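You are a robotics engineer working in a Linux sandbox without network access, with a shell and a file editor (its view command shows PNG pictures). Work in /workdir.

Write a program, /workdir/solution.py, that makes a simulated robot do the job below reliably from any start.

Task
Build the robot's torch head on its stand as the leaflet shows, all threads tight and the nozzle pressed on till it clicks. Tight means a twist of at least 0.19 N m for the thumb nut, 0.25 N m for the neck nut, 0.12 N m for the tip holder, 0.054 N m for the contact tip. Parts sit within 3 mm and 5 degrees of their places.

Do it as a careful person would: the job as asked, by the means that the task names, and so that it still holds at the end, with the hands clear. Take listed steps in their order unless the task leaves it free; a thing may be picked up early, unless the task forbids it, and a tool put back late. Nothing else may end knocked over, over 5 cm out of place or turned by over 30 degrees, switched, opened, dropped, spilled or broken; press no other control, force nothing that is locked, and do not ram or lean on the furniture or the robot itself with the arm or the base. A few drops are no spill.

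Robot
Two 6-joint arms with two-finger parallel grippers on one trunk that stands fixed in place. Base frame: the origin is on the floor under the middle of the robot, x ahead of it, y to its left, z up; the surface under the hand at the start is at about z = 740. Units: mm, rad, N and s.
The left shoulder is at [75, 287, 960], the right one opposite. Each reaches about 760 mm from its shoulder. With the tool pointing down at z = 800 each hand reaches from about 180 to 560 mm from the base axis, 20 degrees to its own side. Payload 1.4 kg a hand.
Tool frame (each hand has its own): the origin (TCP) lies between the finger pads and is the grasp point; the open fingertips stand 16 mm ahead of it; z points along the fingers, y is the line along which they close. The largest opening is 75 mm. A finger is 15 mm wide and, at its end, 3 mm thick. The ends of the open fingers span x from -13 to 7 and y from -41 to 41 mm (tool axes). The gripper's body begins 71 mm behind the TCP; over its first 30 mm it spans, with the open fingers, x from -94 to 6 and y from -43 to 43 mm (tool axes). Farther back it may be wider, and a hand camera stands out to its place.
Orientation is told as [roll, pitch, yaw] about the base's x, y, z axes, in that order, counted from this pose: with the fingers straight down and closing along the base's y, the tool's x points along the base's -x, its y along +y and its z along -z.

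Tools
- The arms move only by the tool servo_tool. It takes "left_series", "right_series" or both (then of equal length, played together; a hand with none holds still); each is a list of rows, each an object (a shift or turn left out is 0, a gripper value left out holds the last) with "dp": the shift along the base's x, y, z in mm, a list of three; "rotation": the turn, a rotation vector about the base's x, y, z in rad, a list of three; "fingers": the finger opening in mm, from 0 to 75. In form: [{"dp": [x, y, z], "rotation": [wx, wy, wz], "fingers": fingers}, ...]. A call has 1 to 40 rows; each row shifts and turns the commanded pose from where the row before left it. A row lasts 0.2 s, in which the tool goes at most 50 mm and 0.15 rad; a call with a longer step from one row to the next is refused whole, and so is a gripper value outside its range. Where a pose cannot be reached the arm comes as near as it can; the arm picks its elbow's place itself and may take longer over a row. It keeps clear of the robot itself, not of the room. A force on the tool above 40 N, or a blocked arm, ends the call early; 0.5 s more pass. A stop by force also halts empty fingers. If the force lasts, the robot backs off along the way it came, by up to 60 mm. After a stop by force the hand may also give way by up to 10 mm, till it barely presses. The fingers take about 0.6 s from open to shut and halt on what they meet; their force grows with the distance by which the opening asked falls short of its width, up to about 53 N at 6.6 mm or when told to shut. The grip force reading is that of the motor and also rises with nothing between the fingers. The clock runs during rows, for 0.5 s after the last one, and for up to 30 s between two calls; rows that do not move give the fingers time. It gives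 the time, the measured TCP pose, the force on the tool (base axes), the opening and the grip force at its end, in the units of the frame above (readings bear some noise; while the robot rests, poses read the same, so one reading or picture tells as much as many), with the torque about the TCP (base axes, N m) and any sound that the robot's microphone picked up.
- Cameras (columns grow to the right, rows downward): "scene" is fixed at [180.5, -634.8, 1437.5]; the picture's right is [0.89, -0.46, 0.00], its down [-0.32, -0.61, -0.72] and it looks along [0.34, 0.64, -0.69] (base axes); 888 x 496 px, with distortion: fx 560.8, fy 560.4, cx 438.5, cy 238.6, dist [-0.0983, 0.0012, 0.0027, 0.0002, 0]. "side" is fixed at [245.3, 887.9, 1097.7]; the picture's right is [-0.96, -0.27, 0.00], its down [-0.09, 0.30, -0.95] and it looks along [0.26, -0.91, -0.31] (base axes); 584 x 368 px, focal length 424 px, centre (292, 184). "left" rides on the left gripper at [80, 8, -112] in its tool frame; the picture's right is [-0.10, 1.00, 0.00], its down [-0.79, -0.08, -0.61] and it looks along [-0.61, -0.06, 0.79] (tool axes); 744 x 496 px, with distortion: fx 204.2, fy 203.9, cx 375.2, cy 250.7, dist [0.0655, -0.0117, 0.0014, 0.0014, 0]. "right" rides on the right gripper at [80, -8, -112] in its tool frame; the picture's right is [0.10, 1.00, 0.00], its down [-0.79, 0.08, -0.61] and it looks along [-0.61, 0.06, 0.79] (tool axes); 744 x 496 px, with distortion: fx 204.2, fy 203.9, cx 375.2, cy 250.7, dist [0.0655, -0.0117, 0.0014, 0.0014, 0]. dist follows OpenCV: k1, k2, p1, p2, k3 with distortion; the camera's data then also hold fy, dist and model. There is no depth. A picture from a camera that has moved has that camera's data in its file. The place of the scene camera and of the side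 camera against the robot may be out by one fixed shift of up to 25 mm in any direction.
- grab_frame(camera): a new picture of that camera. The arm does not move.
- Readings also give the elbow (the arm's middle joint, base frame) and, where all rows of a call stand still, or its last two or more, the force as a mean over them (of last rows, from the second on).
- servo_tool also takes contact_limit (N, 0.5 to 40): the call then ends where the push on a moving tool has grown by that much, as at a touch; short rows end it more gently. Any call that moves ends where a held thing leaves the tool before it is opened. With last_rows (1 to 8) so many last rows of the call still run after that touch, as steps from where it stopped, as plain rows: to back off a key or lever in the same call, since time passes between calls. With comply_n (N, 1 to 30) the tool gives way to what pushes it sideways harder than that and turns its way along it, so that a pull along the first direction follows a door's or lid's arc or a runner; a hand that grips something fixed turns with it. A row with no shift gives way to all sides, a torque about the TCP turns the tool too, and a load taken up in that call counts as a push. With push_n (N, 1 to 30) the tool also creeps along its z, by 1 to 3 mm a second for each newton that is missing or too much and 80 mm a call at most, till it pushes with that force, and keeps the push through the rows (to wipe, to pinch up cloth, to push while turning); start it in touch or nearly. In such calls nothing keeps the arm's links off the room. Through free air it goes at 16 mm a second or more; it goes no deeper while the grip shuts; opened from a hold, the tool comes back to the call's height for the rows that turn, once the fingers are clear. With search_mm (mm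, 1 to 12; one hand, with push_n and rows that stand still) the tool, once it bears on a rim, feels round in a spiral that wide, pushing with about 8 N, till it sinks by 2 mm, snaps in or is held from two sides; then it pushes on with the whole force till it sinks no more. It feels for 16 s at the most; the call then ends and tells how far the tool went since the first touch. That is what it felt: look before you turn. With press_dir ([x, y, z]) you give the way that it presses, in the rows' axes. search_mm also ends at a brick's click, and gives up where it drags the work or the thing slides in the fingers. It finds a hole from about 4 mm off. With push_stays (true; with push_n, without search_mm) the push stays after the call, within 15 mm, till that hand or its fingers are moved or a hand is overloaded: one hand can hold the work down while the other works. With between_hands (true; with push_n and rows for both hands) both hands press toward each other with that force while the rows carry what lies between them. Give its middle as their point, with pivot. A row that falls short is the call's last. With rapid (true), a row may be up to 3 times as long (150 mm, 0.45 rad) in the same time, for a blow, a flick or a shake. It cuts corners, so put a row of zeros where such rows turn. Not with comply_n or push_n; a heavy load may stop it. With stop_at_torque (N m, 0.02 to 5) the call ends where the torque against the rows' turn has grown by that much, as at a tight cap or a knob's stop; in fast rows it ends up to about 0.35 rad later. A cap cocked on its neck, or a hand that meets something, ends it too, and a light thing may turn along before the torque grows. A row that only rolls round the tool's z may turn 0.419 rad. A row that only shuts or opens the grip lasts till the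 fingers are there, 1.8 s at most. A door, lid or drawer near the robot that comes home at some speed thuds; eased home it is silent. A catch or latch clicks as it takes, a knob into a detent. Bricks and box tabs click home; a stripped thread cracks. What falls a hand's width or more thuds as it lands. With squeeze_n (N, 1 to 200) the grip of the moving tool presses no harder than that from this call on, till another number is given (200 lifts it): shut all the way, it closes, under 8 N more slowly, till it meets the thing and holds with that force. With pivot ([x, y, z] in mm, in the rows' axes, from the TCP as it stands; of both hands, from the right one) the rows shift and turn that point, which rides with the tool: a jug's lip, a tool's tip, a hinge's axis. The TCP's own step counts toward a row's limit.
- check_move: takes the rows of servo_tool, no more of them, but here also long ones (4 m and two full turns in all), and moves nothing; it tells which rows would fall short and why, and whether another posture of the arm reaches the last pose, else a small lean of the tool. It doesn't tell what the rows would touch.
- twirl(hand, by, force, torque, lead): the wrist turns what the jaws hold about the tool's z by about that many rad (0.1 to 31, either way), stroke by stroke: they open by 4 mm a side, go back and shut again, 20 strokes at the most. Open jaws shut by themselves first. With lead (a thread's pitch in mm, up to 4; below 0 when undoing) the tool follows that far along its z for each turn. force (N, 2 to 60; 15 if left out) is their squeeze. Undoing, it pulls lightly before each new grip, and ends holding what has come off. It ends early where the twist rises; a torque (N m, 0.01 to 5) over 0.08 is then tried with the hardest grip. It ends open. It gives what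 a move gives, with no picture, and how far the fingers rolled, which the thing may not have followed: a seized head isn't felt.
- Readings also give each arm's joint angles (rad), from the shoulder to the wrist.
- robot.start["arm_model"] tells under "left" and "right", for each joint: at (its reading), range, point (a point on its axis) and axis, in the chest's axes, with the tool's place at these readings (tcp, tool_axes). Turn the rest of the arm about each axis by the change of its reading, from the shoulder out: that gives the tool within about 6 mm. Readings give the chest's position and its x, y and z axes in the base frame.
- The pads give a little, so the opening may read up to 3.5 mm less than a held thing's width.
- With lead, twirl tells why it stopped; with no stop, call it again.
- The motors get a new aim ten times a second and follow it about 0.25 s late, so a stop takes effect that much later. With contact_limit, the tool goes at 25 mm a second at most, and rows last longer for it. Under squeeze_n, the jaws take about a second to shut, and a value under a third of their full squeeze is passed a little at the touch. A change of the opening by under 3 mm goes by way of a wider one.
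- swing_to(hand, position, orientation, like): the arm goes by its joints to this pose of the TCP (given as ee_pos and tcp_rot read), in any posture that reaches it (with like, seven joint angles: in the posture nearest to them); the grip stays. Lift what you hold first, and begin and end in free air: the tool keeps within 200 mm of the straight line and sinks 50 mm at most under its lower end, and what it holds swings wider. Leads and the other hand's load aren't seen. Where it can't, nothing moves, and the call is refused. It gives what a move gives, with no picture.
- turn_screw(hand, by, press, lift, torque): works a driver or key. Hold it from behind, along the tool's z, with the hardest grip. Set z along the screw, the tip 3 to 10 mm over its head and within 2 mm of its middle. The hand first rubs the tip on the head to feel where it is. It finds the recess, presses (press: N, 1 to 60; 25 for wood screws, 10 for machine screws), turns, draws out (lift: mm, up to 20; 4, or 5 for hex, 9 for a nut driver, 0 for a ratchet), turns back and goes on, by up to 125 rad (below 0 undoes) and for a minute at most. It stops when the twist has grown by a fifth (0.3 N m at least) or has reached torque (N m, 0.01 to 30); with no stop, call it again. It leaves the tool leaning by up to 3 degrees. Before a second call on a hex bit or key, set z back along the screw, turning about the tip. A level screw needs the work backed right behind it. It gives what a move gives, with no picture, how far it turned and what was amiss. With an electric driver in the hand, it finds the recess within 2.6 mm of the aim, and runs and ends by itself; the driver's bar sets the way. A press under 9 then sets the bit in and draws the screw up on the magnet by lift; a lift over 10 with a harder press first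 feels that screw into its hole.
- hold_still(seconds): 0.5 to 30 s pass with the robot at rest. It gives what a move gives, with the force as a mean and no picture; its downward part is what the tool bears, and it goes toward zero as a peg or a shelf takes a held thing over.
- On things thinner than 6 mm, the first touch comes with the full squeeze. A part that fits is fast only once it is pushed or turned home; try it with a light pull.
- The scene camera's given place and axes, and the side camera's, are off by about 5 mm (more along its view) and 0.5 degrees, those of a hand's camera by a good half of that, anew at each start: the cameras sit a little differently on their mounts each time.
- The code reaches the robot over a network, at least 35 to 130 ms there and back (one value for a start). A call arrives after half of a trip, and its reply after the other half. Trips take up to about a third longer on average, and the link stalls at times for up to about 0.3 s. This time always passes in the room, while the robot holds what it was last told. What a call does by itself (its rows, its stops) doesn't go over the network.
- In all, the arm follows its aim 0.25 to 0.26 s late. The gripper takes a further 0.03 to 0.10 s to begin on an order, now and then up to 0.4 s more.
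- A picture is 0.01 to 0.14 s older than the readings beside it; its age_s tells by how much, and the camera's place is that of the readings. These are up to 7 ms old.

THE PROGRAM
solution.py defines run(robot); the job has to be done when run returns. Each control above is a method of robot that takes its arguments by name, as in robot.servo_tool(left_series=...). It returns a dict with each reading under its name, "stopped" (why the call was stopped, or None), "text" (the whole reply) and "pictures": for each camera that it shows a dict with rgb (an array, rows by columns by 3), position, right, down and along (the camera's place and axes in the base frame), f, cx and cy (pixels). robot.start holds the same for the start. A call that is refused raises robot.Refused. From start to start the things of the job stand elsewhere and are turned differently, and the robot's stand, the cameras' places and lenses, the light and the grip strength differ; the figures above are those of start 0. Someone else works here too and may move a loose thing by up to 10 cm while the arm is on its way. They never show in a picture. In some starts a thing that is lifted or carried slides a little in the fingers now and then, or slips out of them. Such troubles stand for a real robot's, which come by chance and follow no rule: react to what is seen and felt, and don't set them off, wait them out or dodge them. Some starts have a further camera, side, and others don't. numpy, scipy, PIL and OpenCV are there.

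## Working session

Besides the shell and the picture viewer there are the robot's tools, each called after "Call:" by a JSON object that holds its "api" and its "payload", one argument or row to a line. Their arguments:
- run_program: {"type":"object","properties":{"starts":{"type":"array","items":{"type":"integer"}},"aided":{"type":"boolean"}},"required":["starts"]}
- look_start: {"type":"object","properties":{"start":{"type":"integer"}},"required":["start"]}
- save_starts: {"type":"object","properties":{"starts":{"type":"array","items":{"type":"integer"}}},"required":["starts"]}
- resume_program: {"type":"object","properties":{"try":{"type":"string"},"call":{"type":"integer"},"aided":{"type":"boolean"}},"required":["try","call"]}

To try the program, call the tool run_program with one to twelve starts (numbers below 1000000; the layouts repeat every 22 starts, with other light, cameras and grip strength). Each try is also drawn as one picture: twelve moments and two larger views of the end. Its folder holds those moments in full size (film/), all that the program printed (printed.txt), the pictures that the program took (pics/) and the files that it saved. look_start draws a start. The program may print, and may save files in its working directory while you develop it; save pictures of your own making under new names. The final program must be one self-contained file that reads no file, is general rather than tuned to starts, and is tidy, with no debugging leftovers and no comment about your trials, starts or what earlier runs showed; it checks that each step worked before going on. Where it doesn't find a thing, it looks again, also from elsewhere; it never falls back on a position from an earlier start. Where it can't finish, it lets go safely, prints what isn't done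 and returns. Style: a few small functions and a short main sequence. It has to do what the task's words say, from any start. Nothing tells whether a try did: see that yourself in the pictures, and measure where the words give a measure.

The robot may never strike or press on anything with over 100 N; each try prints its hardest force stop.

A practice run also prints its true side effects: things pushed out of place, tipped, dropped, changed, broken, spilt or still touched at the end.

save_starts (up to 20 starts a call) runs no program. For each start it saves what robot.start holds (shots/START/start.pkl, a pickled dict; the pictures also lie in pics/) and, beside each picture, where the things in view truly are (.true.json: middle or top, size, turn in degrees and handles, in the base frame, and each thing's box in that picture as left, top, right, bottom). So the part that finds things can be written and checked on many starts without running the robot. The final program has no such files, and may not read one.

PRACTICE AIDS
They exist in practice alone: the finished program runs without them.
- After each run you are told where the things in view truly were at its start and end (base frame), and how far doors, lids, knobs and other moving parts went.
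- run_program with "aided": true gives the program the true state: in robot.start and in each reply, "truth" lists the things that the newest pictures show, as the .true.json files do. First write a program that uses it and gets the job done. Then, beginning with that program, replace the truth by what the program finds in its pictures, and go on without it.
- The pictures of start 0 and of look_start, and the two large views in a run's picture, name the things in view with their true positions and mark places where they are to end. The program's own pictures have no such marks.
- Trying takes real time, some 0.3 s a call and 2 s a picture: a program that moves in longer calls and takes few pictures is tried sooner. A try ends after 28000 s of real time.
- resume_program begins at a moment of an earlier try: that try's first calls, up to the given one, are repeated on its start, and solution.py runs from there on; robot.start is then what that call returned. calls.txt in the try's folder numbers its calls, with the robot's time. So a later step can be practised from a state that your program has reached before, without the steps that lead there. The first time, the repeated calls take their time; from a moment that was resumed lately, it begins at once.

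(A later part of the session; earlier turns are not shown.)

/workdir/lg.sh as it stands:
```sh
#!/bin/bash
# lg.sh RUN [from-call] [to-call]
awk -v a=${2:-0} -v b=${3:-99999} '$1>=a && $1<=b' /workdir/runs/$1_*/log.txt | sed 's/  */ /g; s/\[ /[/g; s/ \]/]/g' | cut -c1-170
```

```bash
cd /workdir && ./lg.sh 042 392 | sed 's/cmd.*F/F/' | cut -c1-110 | grep -v "#.* gauge" | head -150
```

```text
 392 1 plan gas diffuser left 3.01 -0.37 0.35
 395 8 #0 spot 0.63 [-0.21 -0.3 0.] [0. 0. 0.] [(0.71,)]
 399 12 #1 spot 0.6 [-0.02 -0.59 0.] [0. 0. 0.] [(0.62,)]
 402 14 at grasp [0.6 0.73 -0.41]
 403 15 opening 18.9 55.9
 404 17 #2 spot 0.52 [-0.74 0.46 0.] [0. 0. 0.] [(0.67,)]
 409 35 watcher [521.48 -119.63 906.25] 0.21 worker -0.41
 411 41 gauged e [-2.8 -2.4 25.7] [0.3 1.1 -0.5] F [6.4 -5.3 1.7] lag [-0.38 0.06 -0.83] 
 413 45 sink 2.6 e [-0.7 0. 7.5] [0. -0.1 -0.] F [5.9 -2.7 1.7] lag [0.06 -0.76 -0.37] 
 414 45 sink 6.1 e [0.3 0.1 7.] [-0.1 -0.2 -0.] F [3.2 -3. 1.2] lag [-0.15 0.24 -1.1] 
 415 46 sink 7.1 e [0.8 -0.8 6.] [-0.1 -0.3 0.] F [2.3 -1.7 1.2] lag [-0.33 0.79 -1.32] 
 417 50 gauged e [0.5 -0.8 5.4] [-0.1 -0.3 0.1] F [2.3 -1.7 1.2] lag [-0.33 0.79 -1.32] 
 418 52 sink 0.0 e [0.6 -0. 0.2] [-0.1 -0.4 0.] F [5.6 -3. 4.] lag [0.08 -0.03 -0.58] 
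 420 56 gauged e [0.2 -0.4 -0.3] [-0. -0.4 0.1] F [5.6 -3. 4.] lag [0.08 -0.03 -0.58] 
 421 59 sink 1.4 e [1.9 -0.9 -0.9] [-0.2 -0.8 0.] F [-3.8 2.6 1.3] lag [0.11 0.21 -0.33] 
 422 61 sink 0.0 e [1.1 0.1 -5.3] [0.1 -0.3 0.] F [-7.3 4.9 -1.5] lag [-0.27 0.89 -0.74] 
 423 62 sink 0.0 e [-1.5 1.1 -12.] [0.4 0.2 0.] F [3. -2. 1.1] lag [-0.17 0.42 -0.81] 
 424 64 sink 3.2 e [-0.5 0.1 -12.7] [0.2 0.1 0.] F [-0.3 -0.9 3.8] lag [-0.36 1.08 -1.42] 
 425 65 sink 6.6 e [-0.4 0.1 -13.4] [0.2 -0.1 -0.] F [2.9 -1.7 9.7] lag [-0.17 1.48 -1.84] 
 426 67 sink 8.0 e [-0.8 0.1 -14.] [0.1 -0.2 -0.] F [2.8 -1.2 12.7] lag [0.08 1.34 -1.84] 
 428 72 blocked e [-0.5 0.7 -1.5] [0. -0.2 0.3] F [2.8 -1.2 12.7] lag [0.08 1.34 -1.84] 
 433 98 #11 spot 0.62 [0.47 0.19 1.12] [0. 0. 0.] [(0.81,)]
 433 98 rests [0.47 0.19 -0.35 0. 0. 2.11]
 433 98 state 11 calls 433
 433 99 plan contact tip right 2.75 0.15 0.65
 438 114 #12 spot 0.64 [-0.63 -0.9 0.] [0. 0. 0.] [(0.85,)]
 442 118 #13 spot 0.62 [-0.03 0.01 0.] [0. 0. 0.] [(0.75,)]
 444 119 at grasp [0.23 0.61 -0.23]
 445 120 opening 8.8 56.2
 446 121 #14 spot 0.56 [-0.33 0.14 0.] [0. 0. 0.] [(0.78,)]
 451 143 watcher [526.84 187.85 932.09] -0.1 worker 0.6
 453 149 gauged e [-1.2 1.1 20.] [-0.2 0.3 0.] F [5.7 4.7 1.2] lag [-0.49 0.25 -0.7] 
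 455 152 sink 0.0 e [-0.6 0.1 5.8] [-0.3 0.4 -0.] F [2.6 1.6 0.7] lag [-0.65 0.84 -1.2] 
 457 157 gauged e [-1.1 0.6 5.4] [-0.3 0.4 -0.] F [2.6 1.6 0.7] lag [-0.65 0.84 -1.2] 
 458 159 sink 1.7 e [-0.5 0.4 3.1] [-0.3 0.3 0.] F [3.7 4.4 1.] lag [-0.61 1.02 -1.42] 
 460 163 gauged e [-0.7 0.5 2.5] [-0.4 0.4 -0.] F [3.7 4.4 1.] lag [-0.61 1.02 -1.42] 
 461 165 sink 0.0 e [-0.5 -0.3 -1.7] [-0.4 0.4 0.] F [6. 4.8 2.] lag [-0.59 0.46 -1.03] 
 462 167 sink 1.9 e [-0.1 -0.6 -1.8] [-0.4 0.4 -0.] F [2.2 1.7 -0.6] lag [-0.65 0.87 -1.51] 
 463 168 sink 2.4 e [0.2 -0.3 -3.3] [-0.3 0.4 -0.] F [3.6 4.3 0.9] lag [-0.59 0.74 -1.39] 
 464 169 sink 4.0 e [0.3 -0.3 -3.7] [-0.3 0.4 -0.] F [4. 4.7 3.7] lag [-0.63 1.16 -1.78] 
 465 171 sink 5.6 e [0. -0.1 -4.] [-0.2 0.2 -0.] F [2.9 2.5 5.3] lag [-0.32 0.92 -1.61] 
 466 173 sink 7.2 e [0.5 -0.1 -4.5] [-0.1 0.1 -0.] F [2.8 2. 6.4] lag [-0.29 1.16 -1.77] 
 468 178 blocked e [0.4 0. 0.4] [-0.2 0.1 -0.2] F [2.8 2. 6.4] lag [-0.29 1.16 -1.77] 
 474 205 screw left 0.65 0.68 -2.4
 479 223 #23 spot 0.61 [0. 0. -0.07] [0. 0. 0.] [(0.82,)]
 483 227 #24 screw 0.72 [4.25 0. 0.] [0. 0. 0.] [(0.82, [0.3, 0.5, -0.1], 0.63)]
 488 242 stroke 2.4 8.8 34.9 0.01 [-5.3 1.5 0.3] 2.37
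 491 247 #25 screw 0.72 [4.02 0. 0.] [0. 0. 0.] [(0.81, [0.3, 0.5, -0.0], 0.65)]
 494 265 stroke 2.4 9.4 29.9 0.04 [-6.7 1.4 -0.2] 2.39
 497 272 #26 screw 0.71 [3.58 0. 0.] [0. 0. 0.] [(0.82, [0.3, 0.4, 0.2], 0.63)]
 500 286 stroke 2.4 8.9 28.7 0.02 [-5.9 0.9 -3.6] 2.37
 503 293 #27 screw 0.71 [3. 0. 0.] [0. 0. 0.] [(0.81, [0.6, 0.9, -0.0], 0.65)]
 506 309 stroke 2.4 8.9 33.4 0.01 [-4.9 1.9 0.4] 2.37
 509 315 #28 screw 0.69 [2.56 0. 0.] [0. 0. 0.] [(0.82, [0.7, 0.9, 0.1], 0.64)]
 512 330 stroke 2.4 9.1 26.6 0.01 [-1.5 0.9 -0.2] 2.38
 515 336 #29 screw 0.7 [2.17 0. 0.] [0. 0. 0.] [(0.82, [0.5, 0.8, -0.1], 0.64)]
 518 353 stroke 2.4 8.6 33.1 0.02 [-4.6 1.5 -0.1] 2.37
 521 359 #30 screw 0.69 [1.84 0. 0.] [0. 0. 0.] [(0.83, [0.6, 1.0, -0.0], 0.63)]
 524 374 stroke 2.4 8.8 27.6 0.04 [-5.1 1.4 -0.6] 2.37
 527 381 #31 screw 0.7 [1.56 0. 0.] [0. 0. 0.] [(0.82, [0.5, 1.0, -0.2], 0.64)]
 530 397 stroke 2.4 8.7 30.7 0.04 [-5.6 1.1 -1.] 2.38
 533 403 #32 screw 0.69 [1.11 0. 0.] [0. 0. 0.] [(0.82, [0.5, 0.9, -0.1], 0.64)]
 536 420 stroke 2.4 8.9 25.4 0.05 [-6.1 0.6 0.1] 2.37
 539 426 #33 screw 0.71 [0.74 0. 0.] [0. 0. 0.] [(0.82, [0.4, 0.8, -0.1], 0.65)]
 542 441 stroke 2.4 8.7 27.1 0.02 [-5.6 1.3 0.7] 2.37
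 545 448 #34 screw 0.7 [0.31 0. 0.] [0. 0. 0.] [(0.83, [0.5, 0.9, -0.1], 0.64)]
 548 458 !! stopped in row 7 (left hand): the torque grew by the amount asked; the commanded pose is now the m
 548 458 stroke 2.4 9.0 26.2 -0.05 [-4. 4.3 -3.7] 0.66
 551 464 #35 screw 0.7 [0.17 0. 0.] [0. 0. 0.] [(0.82, [0.3, 0.9, -0.4], 0.63)]
 556 471 !! stopped in row 4 (left hand): the torque grew by the amount asked; the commanded pose is now the m
 556 471 stroke 1.0 8.7 25.5 -0.03 [-0.1 -0.3 0.1] 0.38
 559 475 #36 screw 0.7 [0.12 0. 0.] [0. 0. 0.] [(0.82, [0.5, 0.9, -0.2], 0.64)]
 564 483 !! stopped in row 4 (left hand): the torque grew by the amount asked; the commanded pose is now the m
 564 483 stroke 1.0 8.6 26.3 -0.04 [-4.5 2.2 -1.] 0.32
 567 488 #37 screw 0.68 [0.31 0. 0.] [0. 0. 0.] [(0.82, [0.4, 1.0, -0.4], 0.63)]
 569 492 #38 spot 0.63 [0.16 0.27 -0.25] [0. 0. 0.] [(0.82,)]
 569 492 rests [0.16 0.27 0.06 0. 0. -1.56]
 569 492 state 12 calls 569
 569 494 plan gas nozzle left 1.7 -0.81 0.65
 572 503 #39 spot 0.72 [-0.21 -0.28 0.] [0. 0. 0.] [(0.7,)]
 576 508 #40 spot 0.66 [0.23 -0.32 0.] [0. 0. 0.] [(0.6,)]
 579 510 at grasp [1.19 -0.02 0.77]
 580 511 opening 28.2 55.7
 581 513 #41 spot 0.59 [0.81 0.25 0.] [0. 0. 0.] [(0.67,)]
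 587 541 watcher [542.17 -82.96 934.78] 0.19 worker -0.54
 589 548 gauged e [-2. -0.3 83.5] [0.7 1. 0.4] F [5.7 -3.3 0.8] lag [-1.1 1.42 -2.07] 
 591 553 sink 2.8 e [-0.8 0.7 7.1] [0.3 0.5 -0.] F [5. -3.3 0.4] lag [-0.49 0.28 -1.4] 
 592 554 sink 5.7 e [-0.3 -0. 6.] [0.2 0.4 0.] F [4.6 -2.7 0.2] lag [-0.49 0.66 -1.82] 
 594 559 gauged e [-0.2 0.8 5.6] [0.3 0.5 0.4] F [4.6 -2.7 0.2] lag [-0.49 0.66 -1.82] 
 595 562 sink 0.2 e [-0.7 1.2 1.7] [0.3 0.5 0.] F [4.4 -2.8 -0.3] lag [-0.39 0.49 -1.93] 
 597 567 gauged e [-0.7 1. 1.9] [0.4 0.6 0.4] F [4.4 -2.8 -0.3] lag [-0.39 0.49 -1.93] 
 598 569 sink 0.9 e [0.8 -0.3 0.7] [0.2 0.1 -0.] F [5.1 -2.4 0.2] lag [-0.28 0.07 -1.3] 
 599 570 sink 0.0 e [0.2 0.2 -3.4] [0.2 0.2 0.] F [4.2 -2.3 -0.4] lag [-0.22 -0.3 -0.91] 
 600 571 sink 0.7 e [0.9 0.6 -4.6] [0.1 0.1 -0.] F [4.1 -2.9 0.] lag [-0.14 -0.32 -0.8] 
 601 573 sink 1.9 e [0.5 -0.2 -5.5] [0.1 0.1 0.] F [-0.8 0.5 -1.8] lag [-0.15 0.08 -1.11] 
 602 574 sink 4.2 e [1.1 -0. -7.1] [0.2 0.1 -0.] F [-0.1 -0.3 1.5] lag [-0.17 0.6 -1.56] 
 603 575 sink 1.6 e [-0.8 -0.5 -11.8] [0.2 0.2 -0.] F [1.3 -0.6 1.7] lag [-0.02 0.05 -1.12] 
 604 577 sink 3.0 e [0.1 -0.3 -14.4] [0.2 0.1 0.] F [0.9 -0.5 0.7] lag [-0. 0.19 -1.24] 
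 605 578 sink 2.6 e [-0.4 0.8 -18.8] [0.2 0.1 -0.] F [1.7 -0.6 0.2] lag [0.2 -0.2 -1.05] 
 606 580 sink 4.7 e [0.2 0. -20.6] [0.2 0. 0.] F [0.3 0.1 0.8] lag [0.12 0.24 -1.48] 
 607 582 sink 5.3 e [0.6 -0.7 -22.1] [0.2 0. 0.] F [-0.4 0.4 0.3] lag [-0.01 0.58 -1.68] 
 608 583 sink 3.2 e [0.1 -0.2 -26.2] [0.2 0. 0.] F [0.2 -0.7 0.9] lag [0.05 0.18 -1.22] 
 609 584 sink 3.6 e [-0.2 -0.2 -29.8] [0.2 0. 0.] F [0.1 0.8 1.6] lag [0.15 0.13 -1.27] 
 610 585 sink 3.4 e [0.6 -0.3 -32.] [0.2 0. -0.] F [-0.3 0.1 0.4] lag [-0.04 0.36 -1.31] 
 611 587 sink 3.7 e [0.5 -0.4 -35.7] [0.2 0. -0.] F [0.4 0.3 0.1] lag [-0.01 0.39 -1.37] 
 612 589 sink 4.0 e [1.3 -1.3 -37.3] [0. -0.1 -0.] F [0.8 0.4 2.9] lag [-0.04 0.4 -1.13] 
 613 590 sink 4.4 e [3.3 -1.4 -39.] [-0.3 -0.5 -0.] F [-0.2 -1. 3.6] lag [0.09 0.36 -0.37] 
 614 592 sink 3.9 e [4.1 -1.4 -41.5] [-0.5 -0.9 -0.] F [0.7 -1. 7.9] lag [0.28 0.36 0.43] 
 615 594 sink 5.2 e [4. -1.5 -42.1] [-0.5 -1. -0.] F [-5.6 3. 7.] lag [0.51 0.38 0.48] 
 616 596 sink 6.6 e [4.4 -1.1 -42.7] [-0.7 -1.1 -0.] F [-2.3 1.2 12.7] lag [0.64 0.56 0.4] 
 617 598 sink 8.0 e [5.3 -1.2 -43.4] [-1. -1.2 0.] F [-2.7 0.2 13.8] lag [0.76 0.65 0.55] 
 619 604 blocked e [4.4 -2.3 9.2] [-0.9 -1.1 0.] F [-2.7 0.2 13.8] lag [0.76 0.65 0.55] 
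 620 609 sink 0.3 e [5.3 -2.7 -1.7] [-1.1 -1.4 0.] F [-4.7 1.8 16.] lag [0.92 1.09 1.14] 
 621 611 !! None ['heard: snap']
 621 611 sink 0.0 e [6.2 -3. -4.7] [-1.4 -1.7 0.] F [-4.1 0.9 17.3] lag [1.03 0.98 2.01] ['heard: snap']
 622 613 sink 1.2 e [7.8 -3.6 -5.5] [-1.8 -2.1 0.] F [-4.4 1. 17.5] lag [1.15 0.92 2.53] 
 623 616 sink 4.3 e [10.8 -5.4 -6.4] [-2.2 -2.7 0.] F [-4.2 3.7 18.3] lag [1.23 1.15 2.96] 
 624 617 sink 5.8 e [14.4 -6.8 -6.9] [-2.6 -3.5 -0.] F [-4.7 2.1 19.] lag [1.25 1. 4.01] 
 625 620 sink 7.6 e [16.3 -8.2 -7.1] [-3. -4. 0.] F [-3.8 2. 18.7] lag [1.39 0.88 4.62] 
 626 622 sink 9.3 e [19.6 -10.5 -7.4] [-3.3 -4.7 0.] F [-5.1 3.1 18.7] lag [1.27 0.98 5.44] 
 627 624 sink 11.0 e [22.3 -11.8 -7.7] [-3.7 -5.3 -0.] F [-4.4 2. 19.] lag [1.32 0.88 6.23] 
 628 627 sink 12.7 e [24.2 -12.4 -8.] [-3.9 -5.8 -0.] F [-4.3 1.7 19.3] lag [1.44 0.81 6.71] 
 629 629 sink 14.4 e [24.8 -14. -8.3] [-4.2 -6.2 -0.] F [-4.1 4.1 20.4] lag [1.62 0.67 7.13] 
 630 631 sink 15.6 e [27.6 -14. -9.1] [-4.4 -6.7 -0.] F [-4.3 2. 20.8] lag [1.63 0.6 7.77] 
 631 633 sink 17.6 e [29.1 -15.1 -9.1] [-4.7 -7.2 0.] F [-3.5 2.5 20.6] lag [1.78 0.46 8.32] 
 632 634 sink 19.0 e [31. -16.3 -9.7] [-5. -7.5 -0.] F [-4.4 3.2 21.3] lag [1.71 0.68 8.58] 
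 633 637 sink 19.8 e [33.8 -16.6 -10.9] [-5.1 -8. 0.] F [-4. 2.2 21.3] lag [1.6 0.69 9.2] 
 634 640 sink 21.2 e [36.1 -17.2 -11.5] [-5.4 -8.4 0.] F [-2.2 2.3 20.2] lag [1.59 0.71 9.71] 
 635 642 sink 22.6 e [37.4 -17.5 -12.1] [-5.5 -8.6 0.] F [-2.3 2.4 21.2] lag [1.6 0.89 9.74] 
 637 649 pressed e [35.4 -18.2 -0.4] [-5.1 -8.2 0.2] F [-2.3 2.4 21.2] lag [1.6 0.89 9.74] 
 643 691 #52 spot 0.65 [-1.82 -1.89 -1.31] [0. 0. 0.] [(0.41,)]
 643 691 rests [-1.82 -1.89 6.47 0. 0. 1.51]
 643 691 state 13 calls 643
```

```bash
cd /workdir && ls && wc -l src/*.py
```

```text
M_005_start0.pkl
M_005_start2.pkl
T_005_start0.pkl
T_005_start2.pkl
X_005_start0.pkl
__pycache__
ba.py
cal.py
dims.py
dry.py
exp.py
exp2.py
exp_guard.py
exp_survey.py
fitk.py
kin.py
lab.py
lg.sh
lib0.py
mask_left.png
mask_right.png
mk.sh
mkstate.py
off.py
pics
plot.py
prof.py
rect.py
runs
sfm.py
shots
show.py
solution.py
src
start0
t1.py
t10.py
t11.py
t12.py
t13.py
t2.py
t3.py
t4.py
t5.py
t6.py
t7.py
t8.py
t9.py
v
vis.py
  126 src/a_geom.py
  178 src/b_arm.py
  153 src/c_bench.py
  171 src/d_shape.py
   31 src/dev.py
   73 src/e_parts.py
  114 src/f_plan.py
  155 src/g_cell.py
  255 src/h_handle.py
 1256 total
```

```bash
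cd /workdir && cat src/a_geom.py src/b_arm.py
```

```text
"""Builds the robot torch head on its stand, in the order of the leaflet.

Lengths are mm and angles rad. A pose is a pair (position, rotation matrix) in the bench's frame.
"""
import itertools
from dataclasses import dataclass

import cv2
import numpy as np
from scipy import ndimage
from scipy.spatial import ConvexHull
from scipy.spatial.transform import Rotation

TABLE = 740.0
UP = np.array([0.0, 0.0, 1.0])
DOWN = np.diag([-1.0, 1.0, -1.0])
norm = np.linalg.norm


class Trouble(Exception):
    """A step that did not work out."""


# ---------------------------------------------------------------- geometry

def turn(vector):
    return cv2.Rodrigues(np.asarray(vector, float))[0]


def turn_between(a, b):
    """The rotation vector that takes the axes a to the axes b."""
    m = b @ a.T
    sine = np.array([m[2, 1] - m[1, 2], m[0, 2] - m[2, 0], m[1, 0] - m[0, 1]]) / 2
    size = np.sqrt(sine @ sine) + 1e-12
    return sine * (np.arctan2(size, (m.trace() - 1) / 2) / size)


def tool_axes(yaw, pitch):
    """Fingers that close along a level line and lean from straight down toward the heading yaw."""
    return turn([0, 0, yaw]) @ turn([0, -pitch, 0]) @ DOWN


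def gap(a, b):
    """The shift and the turn from pose a to pose b, as six numbers."""
    return np.r_[b[0] - a[0], turn_between(a[1], b[1])]


def moved(pose, step):
    return pose[0] + step[:3], turn(step[3:]) @ pose[1]


def shifted(pose, shift):
    return pose[0] + shift, pose[1]


def attach(pose, local):
    return pose[0] + pose[1] @ local[0], pose[1] @ local[1]


def inverse(pose):
    return -pose[1].T @ pose[0], pose[1].T


def line(a, b, mm, rad):
    """Poses from a (left out) to b, at most so far apart."""
    step = gap(a, b)
    n = int(max(norm(step[:3]) / mm, norm(step[3:]) / rad)) + 1
    return [moved(a, step * (i + 1) / n) for i in range(n)]


def wrapped(angle, period=2 * np.pi):
    return (angle + period / 2) % period - period / 2


def derivative(function, x, step=1e-4):
    """The value of a function of a vector, and its Jacobian."""
    value = function(x)
    return value, np.stack([(function(x + step * e) - value) / step for e in np.eye(len(x))], -1)


# ---------------------------------------------------------------- pictures

class View:
    """A picture with the pose of its camera."""

    def __init__(self, picture):
        self.rgb = np.asarray(picture["rgb"], np.float32)
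        axes = np.array([picture["right"], picture["down"], picture["along"]], float).T
        self.pose = np.array(picture["position"], float), Rotation.from_matrix(axes).as_matrix()
        self.focal = np.array([picture["f"], picture.get("fy", picture["f"])])
        self.centre = np.array([picture["cx"], picture["cy"]])
        self.hands, self.slopes = [], None
        self.dist = np.array(picture.get("dist", np.zeros(5)), float)

    def project(self, points):
        q = (points - self.pose[0]) @ self.pose[1]
        depth = np.maximum(q[..., 2], 1e-3)
        x, y = q[..., 0] / depth, q[..., 1] / depth
        r2 = x * x + y * y
        k1, k2, p1, p2, _ = self.dist
        gain = 1 + r2 * (k1 + r2 * k2)
        pixels = np.stack([x * gain + 2 * p1 * x * y + p2 * (r2 + 2 * x * x),
                           y * gain + 2 * p2 * x * y + p1 * (r2 + 2 * y * y)], -1) * self.focal + self.centre
        pixels[r2 > 4.2] = -1e4
        return pixels

    def sight(self, points):
        """Directions to points in the camera's axes, at unit depth."""
        q = (points - self.pose[0]) @ self.pose[1]
        return q / q[..., 2:]


def sample(image, pixels, outside=0):
    """The image's values at pixels of any shape."""
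    flat = pixels.reshape(-1, 2).astype(np.float32)
    padded = np.vstack([flat, np.zeros((1024 - len(flat) % 1024, 2), np.float32)]).reshape(-1, 1024, 2)
    values = cv2.remap(image, padded, None, cv2.INTER_LINEAR, borderValue=(outside,) * 4)
    return values.reshape(-1, *image.shape[2:])[:len(flat)].reshape(pixels.shape[:-1] + image.shape[2:])


def blur(image, sigma):
    return cv2.GaussianBlur(image, (0, 0), sigma)


def disc(radius):
    return cv2.getStructuringElement(cv2.MORPH_ELLIPSE, (2 * radius + 1,) * 2)


# ---------------------------------------------------------------- the arms

# An arm's errors: joint zeros, camera shift and turn, base shift and tilt, sag of joints 2 to 5 per N m.
USUAL_ERRORS = np.radians(np.r_[0, 0.7, [0] * 14, -0.9, 0.015, 0.01, 0.56, 0.76])
ERROR_SPREAD = np.r_[0.03, 0.012, 0.015, 0.05, 0.025, 0.04, [2.8] * 3, [0.004] * 3, [2.5] * 3, 0.004, 0.008,
                     0.0003, 0.0007, 0.002, 0.003]
SHOULDER, WRIST = np.array([20, 0, 40.9]), np.array([-44, 0, -166.3])
LINKS = np.array([264.0, 252.24, 74.0])
LINK_WEIGHTS = np.array([14.4, 9.6, 4.6, 3.9, 6.9])
STICKING = np.radians([0.03, 0.15, 0.03, 0.42, 0.35, 0.5])
FULL_OPEN = 75.0


class Chain:
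    """An arm's kinematics, as its motors read them and as they truly are.

    Its angles are the bearing, the three bends in the arm's plane, the wrist's swing out of it, and the roll.
    """

    def __init__(self, model, chest):
        joints = [0, 1, 3, 4, 5, 6]
        self.base = np.array(model["point"][0]) + chest
        q = self.solve((np.array(model["tcp"]) + chest, np.transpose(model["tool_axes"])))
        signs = np.sign(np.sum(np.array(model["axis"])[joints] * self.forward(q)[2], axis=1))
        self.range = np.sort((np.array(model["range"]).T - model["at"])[:, joints] * signs + q, axis=0)

    def forward(self, q):
        """The tool's pose; the places of shoulder, elbow, forearm's end and wrist; the joints' axes."""
        slopes, swung = np.cumsum(q[1:4]), turn(UP * q[0])
        places = self.base + np.cumsum([SHOULDER, *(LINKS * [np.sin(slopes), 0 * slopes, np.cos(slopes)]).T], 0) @ swung.T
        bent = swung @ turn([0, slopes[2] - np.pi, 0])
        axes = bent @ turn([q[4], 0, 0]) @ turn(UP * q[5]) @ DOWN
        return (places[3] - axes @ WRIST, axes), places, np.array([UP, *[swung[:, 1]] * 3, bent[:, 0], -axes[:, 2]])

    def solve(self, pose):
        """The angles that reach the pose, or None."""
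        wrist = pose[0] + pose[1] @ WRIST - self.base
        bearing = np.arctan2(wrist[1], wrist[0])
        m = turn(-UP * bearing) @ pose[1] @ DOWN
        slope = np.arctan2(m[0, 2], m[2, 2]) + np.pi
        out = np.hypot(*wrist[:2]) - SHOULDER[0] - LINKS[2] * np.sin(slope)
        up = wrist[2] - SHOULDER[2] - LINKS[2] * np.cos(slope)
        cosine = (out ** 2 + up ** 2 - LINKS[:2] @ LINKS[:2]) / (2 * LINKS[0] * LINKS[1])
        if abs(cosine) > 1.0005:
            return None
        elbow = np.arccos(np.clip(cosine, -1, 1))
        lean = np.arctan2(out, up) - np.arctan2(LINKS[1] * np.sin(elbow), LINKS[0] + LINKS[1] * np.cos(elbow))
        return np.array([bearing, lean, elbow, slope - lean - elbow, -np.arcsin(m[1, 2]), np.arctan2(m[1, 0], m[1, 1])])

    def bending(self, q, errors):
        """By how much the joints truly stand off their readings."""
        tool, places, axes = self.forward(q)
        masses = np.vstack([(places[:3] + places[1:]) / 2, tool[0] + [[-44, 0, -130], [-40, 0, -90]] @ tool[1].T])
        levers = np.array([LINK_WEIGHTS[i:] @ (masses[i:] - places[i]) for i in range(4)]) / 1000
        return errors[:6] + np.r_[0, errors[17:] * (levers[:, 0] * axes[1:5, 1] - levers[:, 1] * axes[1:5, 0]), 0]

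    def true_pose(self, q, errors):
        return displaced(self.forward(q + self.bending(q, errors))[0], np.r_[errors[12:17], 0], self.base)

    def true_solve(self, pose, errors):
        q = self.solve(displaced(shifted(pose, -errors[12:15]), np.r_[0, 0, 0, -errors[15:17], 0], self.base))
        return None if q is None else q - self.bending(q - errors[:6], errors)


class Arm:
    """One arm, told and asked in true poses."""

    def __init__(self, robot, side):
        self.robot, self.side, self.sign = robot, side, 1 if side == "left" else -1
        self.chain = Chain(robot.start["arm_model"][side], np.array(robot.start["chest position"]))
        self.errors, self.offset = USUAL_ERRORS, np.zeros(6)
        self.mount = self.holds = self.held = None
        self.note(robot.start)
        self.command = self.read_pose

    def note(self, reply):
        self.reply = reply
        self.read_pose = self.read("ee_pos"), Rotation.from_euler("xyz", self.read("tcp_rot")).as_matrix() @ DOWN
        self.q = self.chain.solve(self.read_pose)

    def read(self, name):
        return np.array(self.reply[f"{self.side}_{name}"], float)

    @property
    def pose(self):
        return self.pose_at(self.q)

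    @property
    def opening(self):
        return float(self.read("opening"))

    def pose_at(self, q):
        return moved(self.chain.true_pose(q, self.errors), self.offset)

    def bearing(self, point):
        return np.arctan2(point[1] - self.chain.base[1], point[0] - self.chain.base[0])

    def load(self, pose):
        """What the hand holds, as a list of things, with the tool at this pose."""
        return [] if self.holds is None else [(self.holds.shape, attach(pose, self.held))]

    def reach(self, pose, margin=1.0):
        """The angles that reach the pose at ease, or None."""
        q = self.chain.true_solve(moved(pose, -self.offset), self.errors)
        spare = margin * np.array([0.1, 0.1, 0.2, 0.07, 0.1, 0.08])
        if q is not None and q[2] > 0.25 * margin and np.all((self.chain.range[0] + spare < q) & (q < self.chain.range[1] - spare)):
            return q

    def camera_pose(self, tool, errors):
        return attach(tool, (self.mount[0] + errors[6:9], turn(errors[9:12]) @ self.mount[1]))

    def trust(self, view):
        """Takes the view's pose as the truth about the hand."""
        tool = attach(view.pose, inverse(self.camera_pose(standing(0, 0, 0), self.errors)))
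        self.offset = gap(self.chain.true_pose(self.q, self.errors), tool)

    def send(self, aims, wait=0, fingers=None, **options):
        """Leads the command through these joint angles, then rests for some rows; tells why it stopped, if it did."""
        rows = []
        for q in aims:
            for pose in line(self.command, self.chain.forward(q)[0], 45, 0.14):
                step = gap(self.command, pose)
                rows.append({"dp": step[:3].round(1).tolist(), "rotation": step[3:].round(3).tolist()})
                self.command = moved(self.command, np.r_[rows[-1]["dp"], rows[-1]["rotation"]])
        rows += [{"dp": [0, 0, 0]} for _ in range(wait)]
        if fingers is not None:
            rows[0]["fingers"] = float(fingers)
        for first in range(0, len(rows), 40):
            self.note(self.robot.servo_tool(**{f"{self.side}_series": rows[first:first + 40]}, **options))
            stopped = self.reply["stopped"] or next((text for text in self.reply["text"].split("\n") if "out of reach" in text), None)
            if stopped:
                self.command = self.read_pose
                return stopped

    def grip(self, opening, squeeze=200):
        self.send([], 1, fingers=min(opening, FULL_OPEN), squeeze_n=squeeze)

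    def follow(self, poses, wait=3, **options):
        """Goes through true poses, a row for each, ahead of each joint by what its friction holds back."""
        aims, q = [], self.q
        for pose in poses:
            last, q = q, self.reach(pose, 0)
            if q is None:
                raise Trouble(f"the {self.side} arm does not reach {pose[0].round()}")
            aims.append(q + STICKING * np.clip((q - last) / 0.002, -1, 1))
        return self.send(aims, wait, **options)

    def go(self, pose, mm=12, rad=0.1, **options):
        return self.follow(line(self.pose, pose, mm, rad), **options)

    def nudge(self, shift, drop):
        """Goes on downward, and shifts the tool a little by the two joints that stick least."""
        q = self.chain.solve(shifted(self.command, -UP * drop))
        slope = derivative(lambda q: self.chain.forward(q)[0][0], q)[1]
        q[[0, 2]] += np.linalg.solve(slope[:2, [0, 2]], shift)
        return self.send([q], 1)

    def settle(self, goal, within=1.0, tries=3):
        """Brings the free hand to the pose, and learns from each miss where its command stands."""
        for attempt in range(tries):
            miss = gap(self.pose, goal)
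            if norm(miss[:3]) < within and norm(miss[3:]) < 0.025:
                return
            if attempt and norm(miss[:3]) < 25:
                self.command = moved(self.command, -0.4 * miss)
            self.go(goal)

    def look(self):
        """A picture from the hand, placed by the kinematics."""
        view = View(self.robot.grab_frame(camera=self.side)["pictures"][self.side])
        if self.mount is None:
            self.mount = attach(inverse(self.read_pose), view.pose)
        view.arm, view.q = self, self.chain.solve(attach(view.pose, inverse(self.mount)))
        view.pose = self.camera_pose(self.pose_at(view.q), self.errors)
        balance(view)
        return view
```

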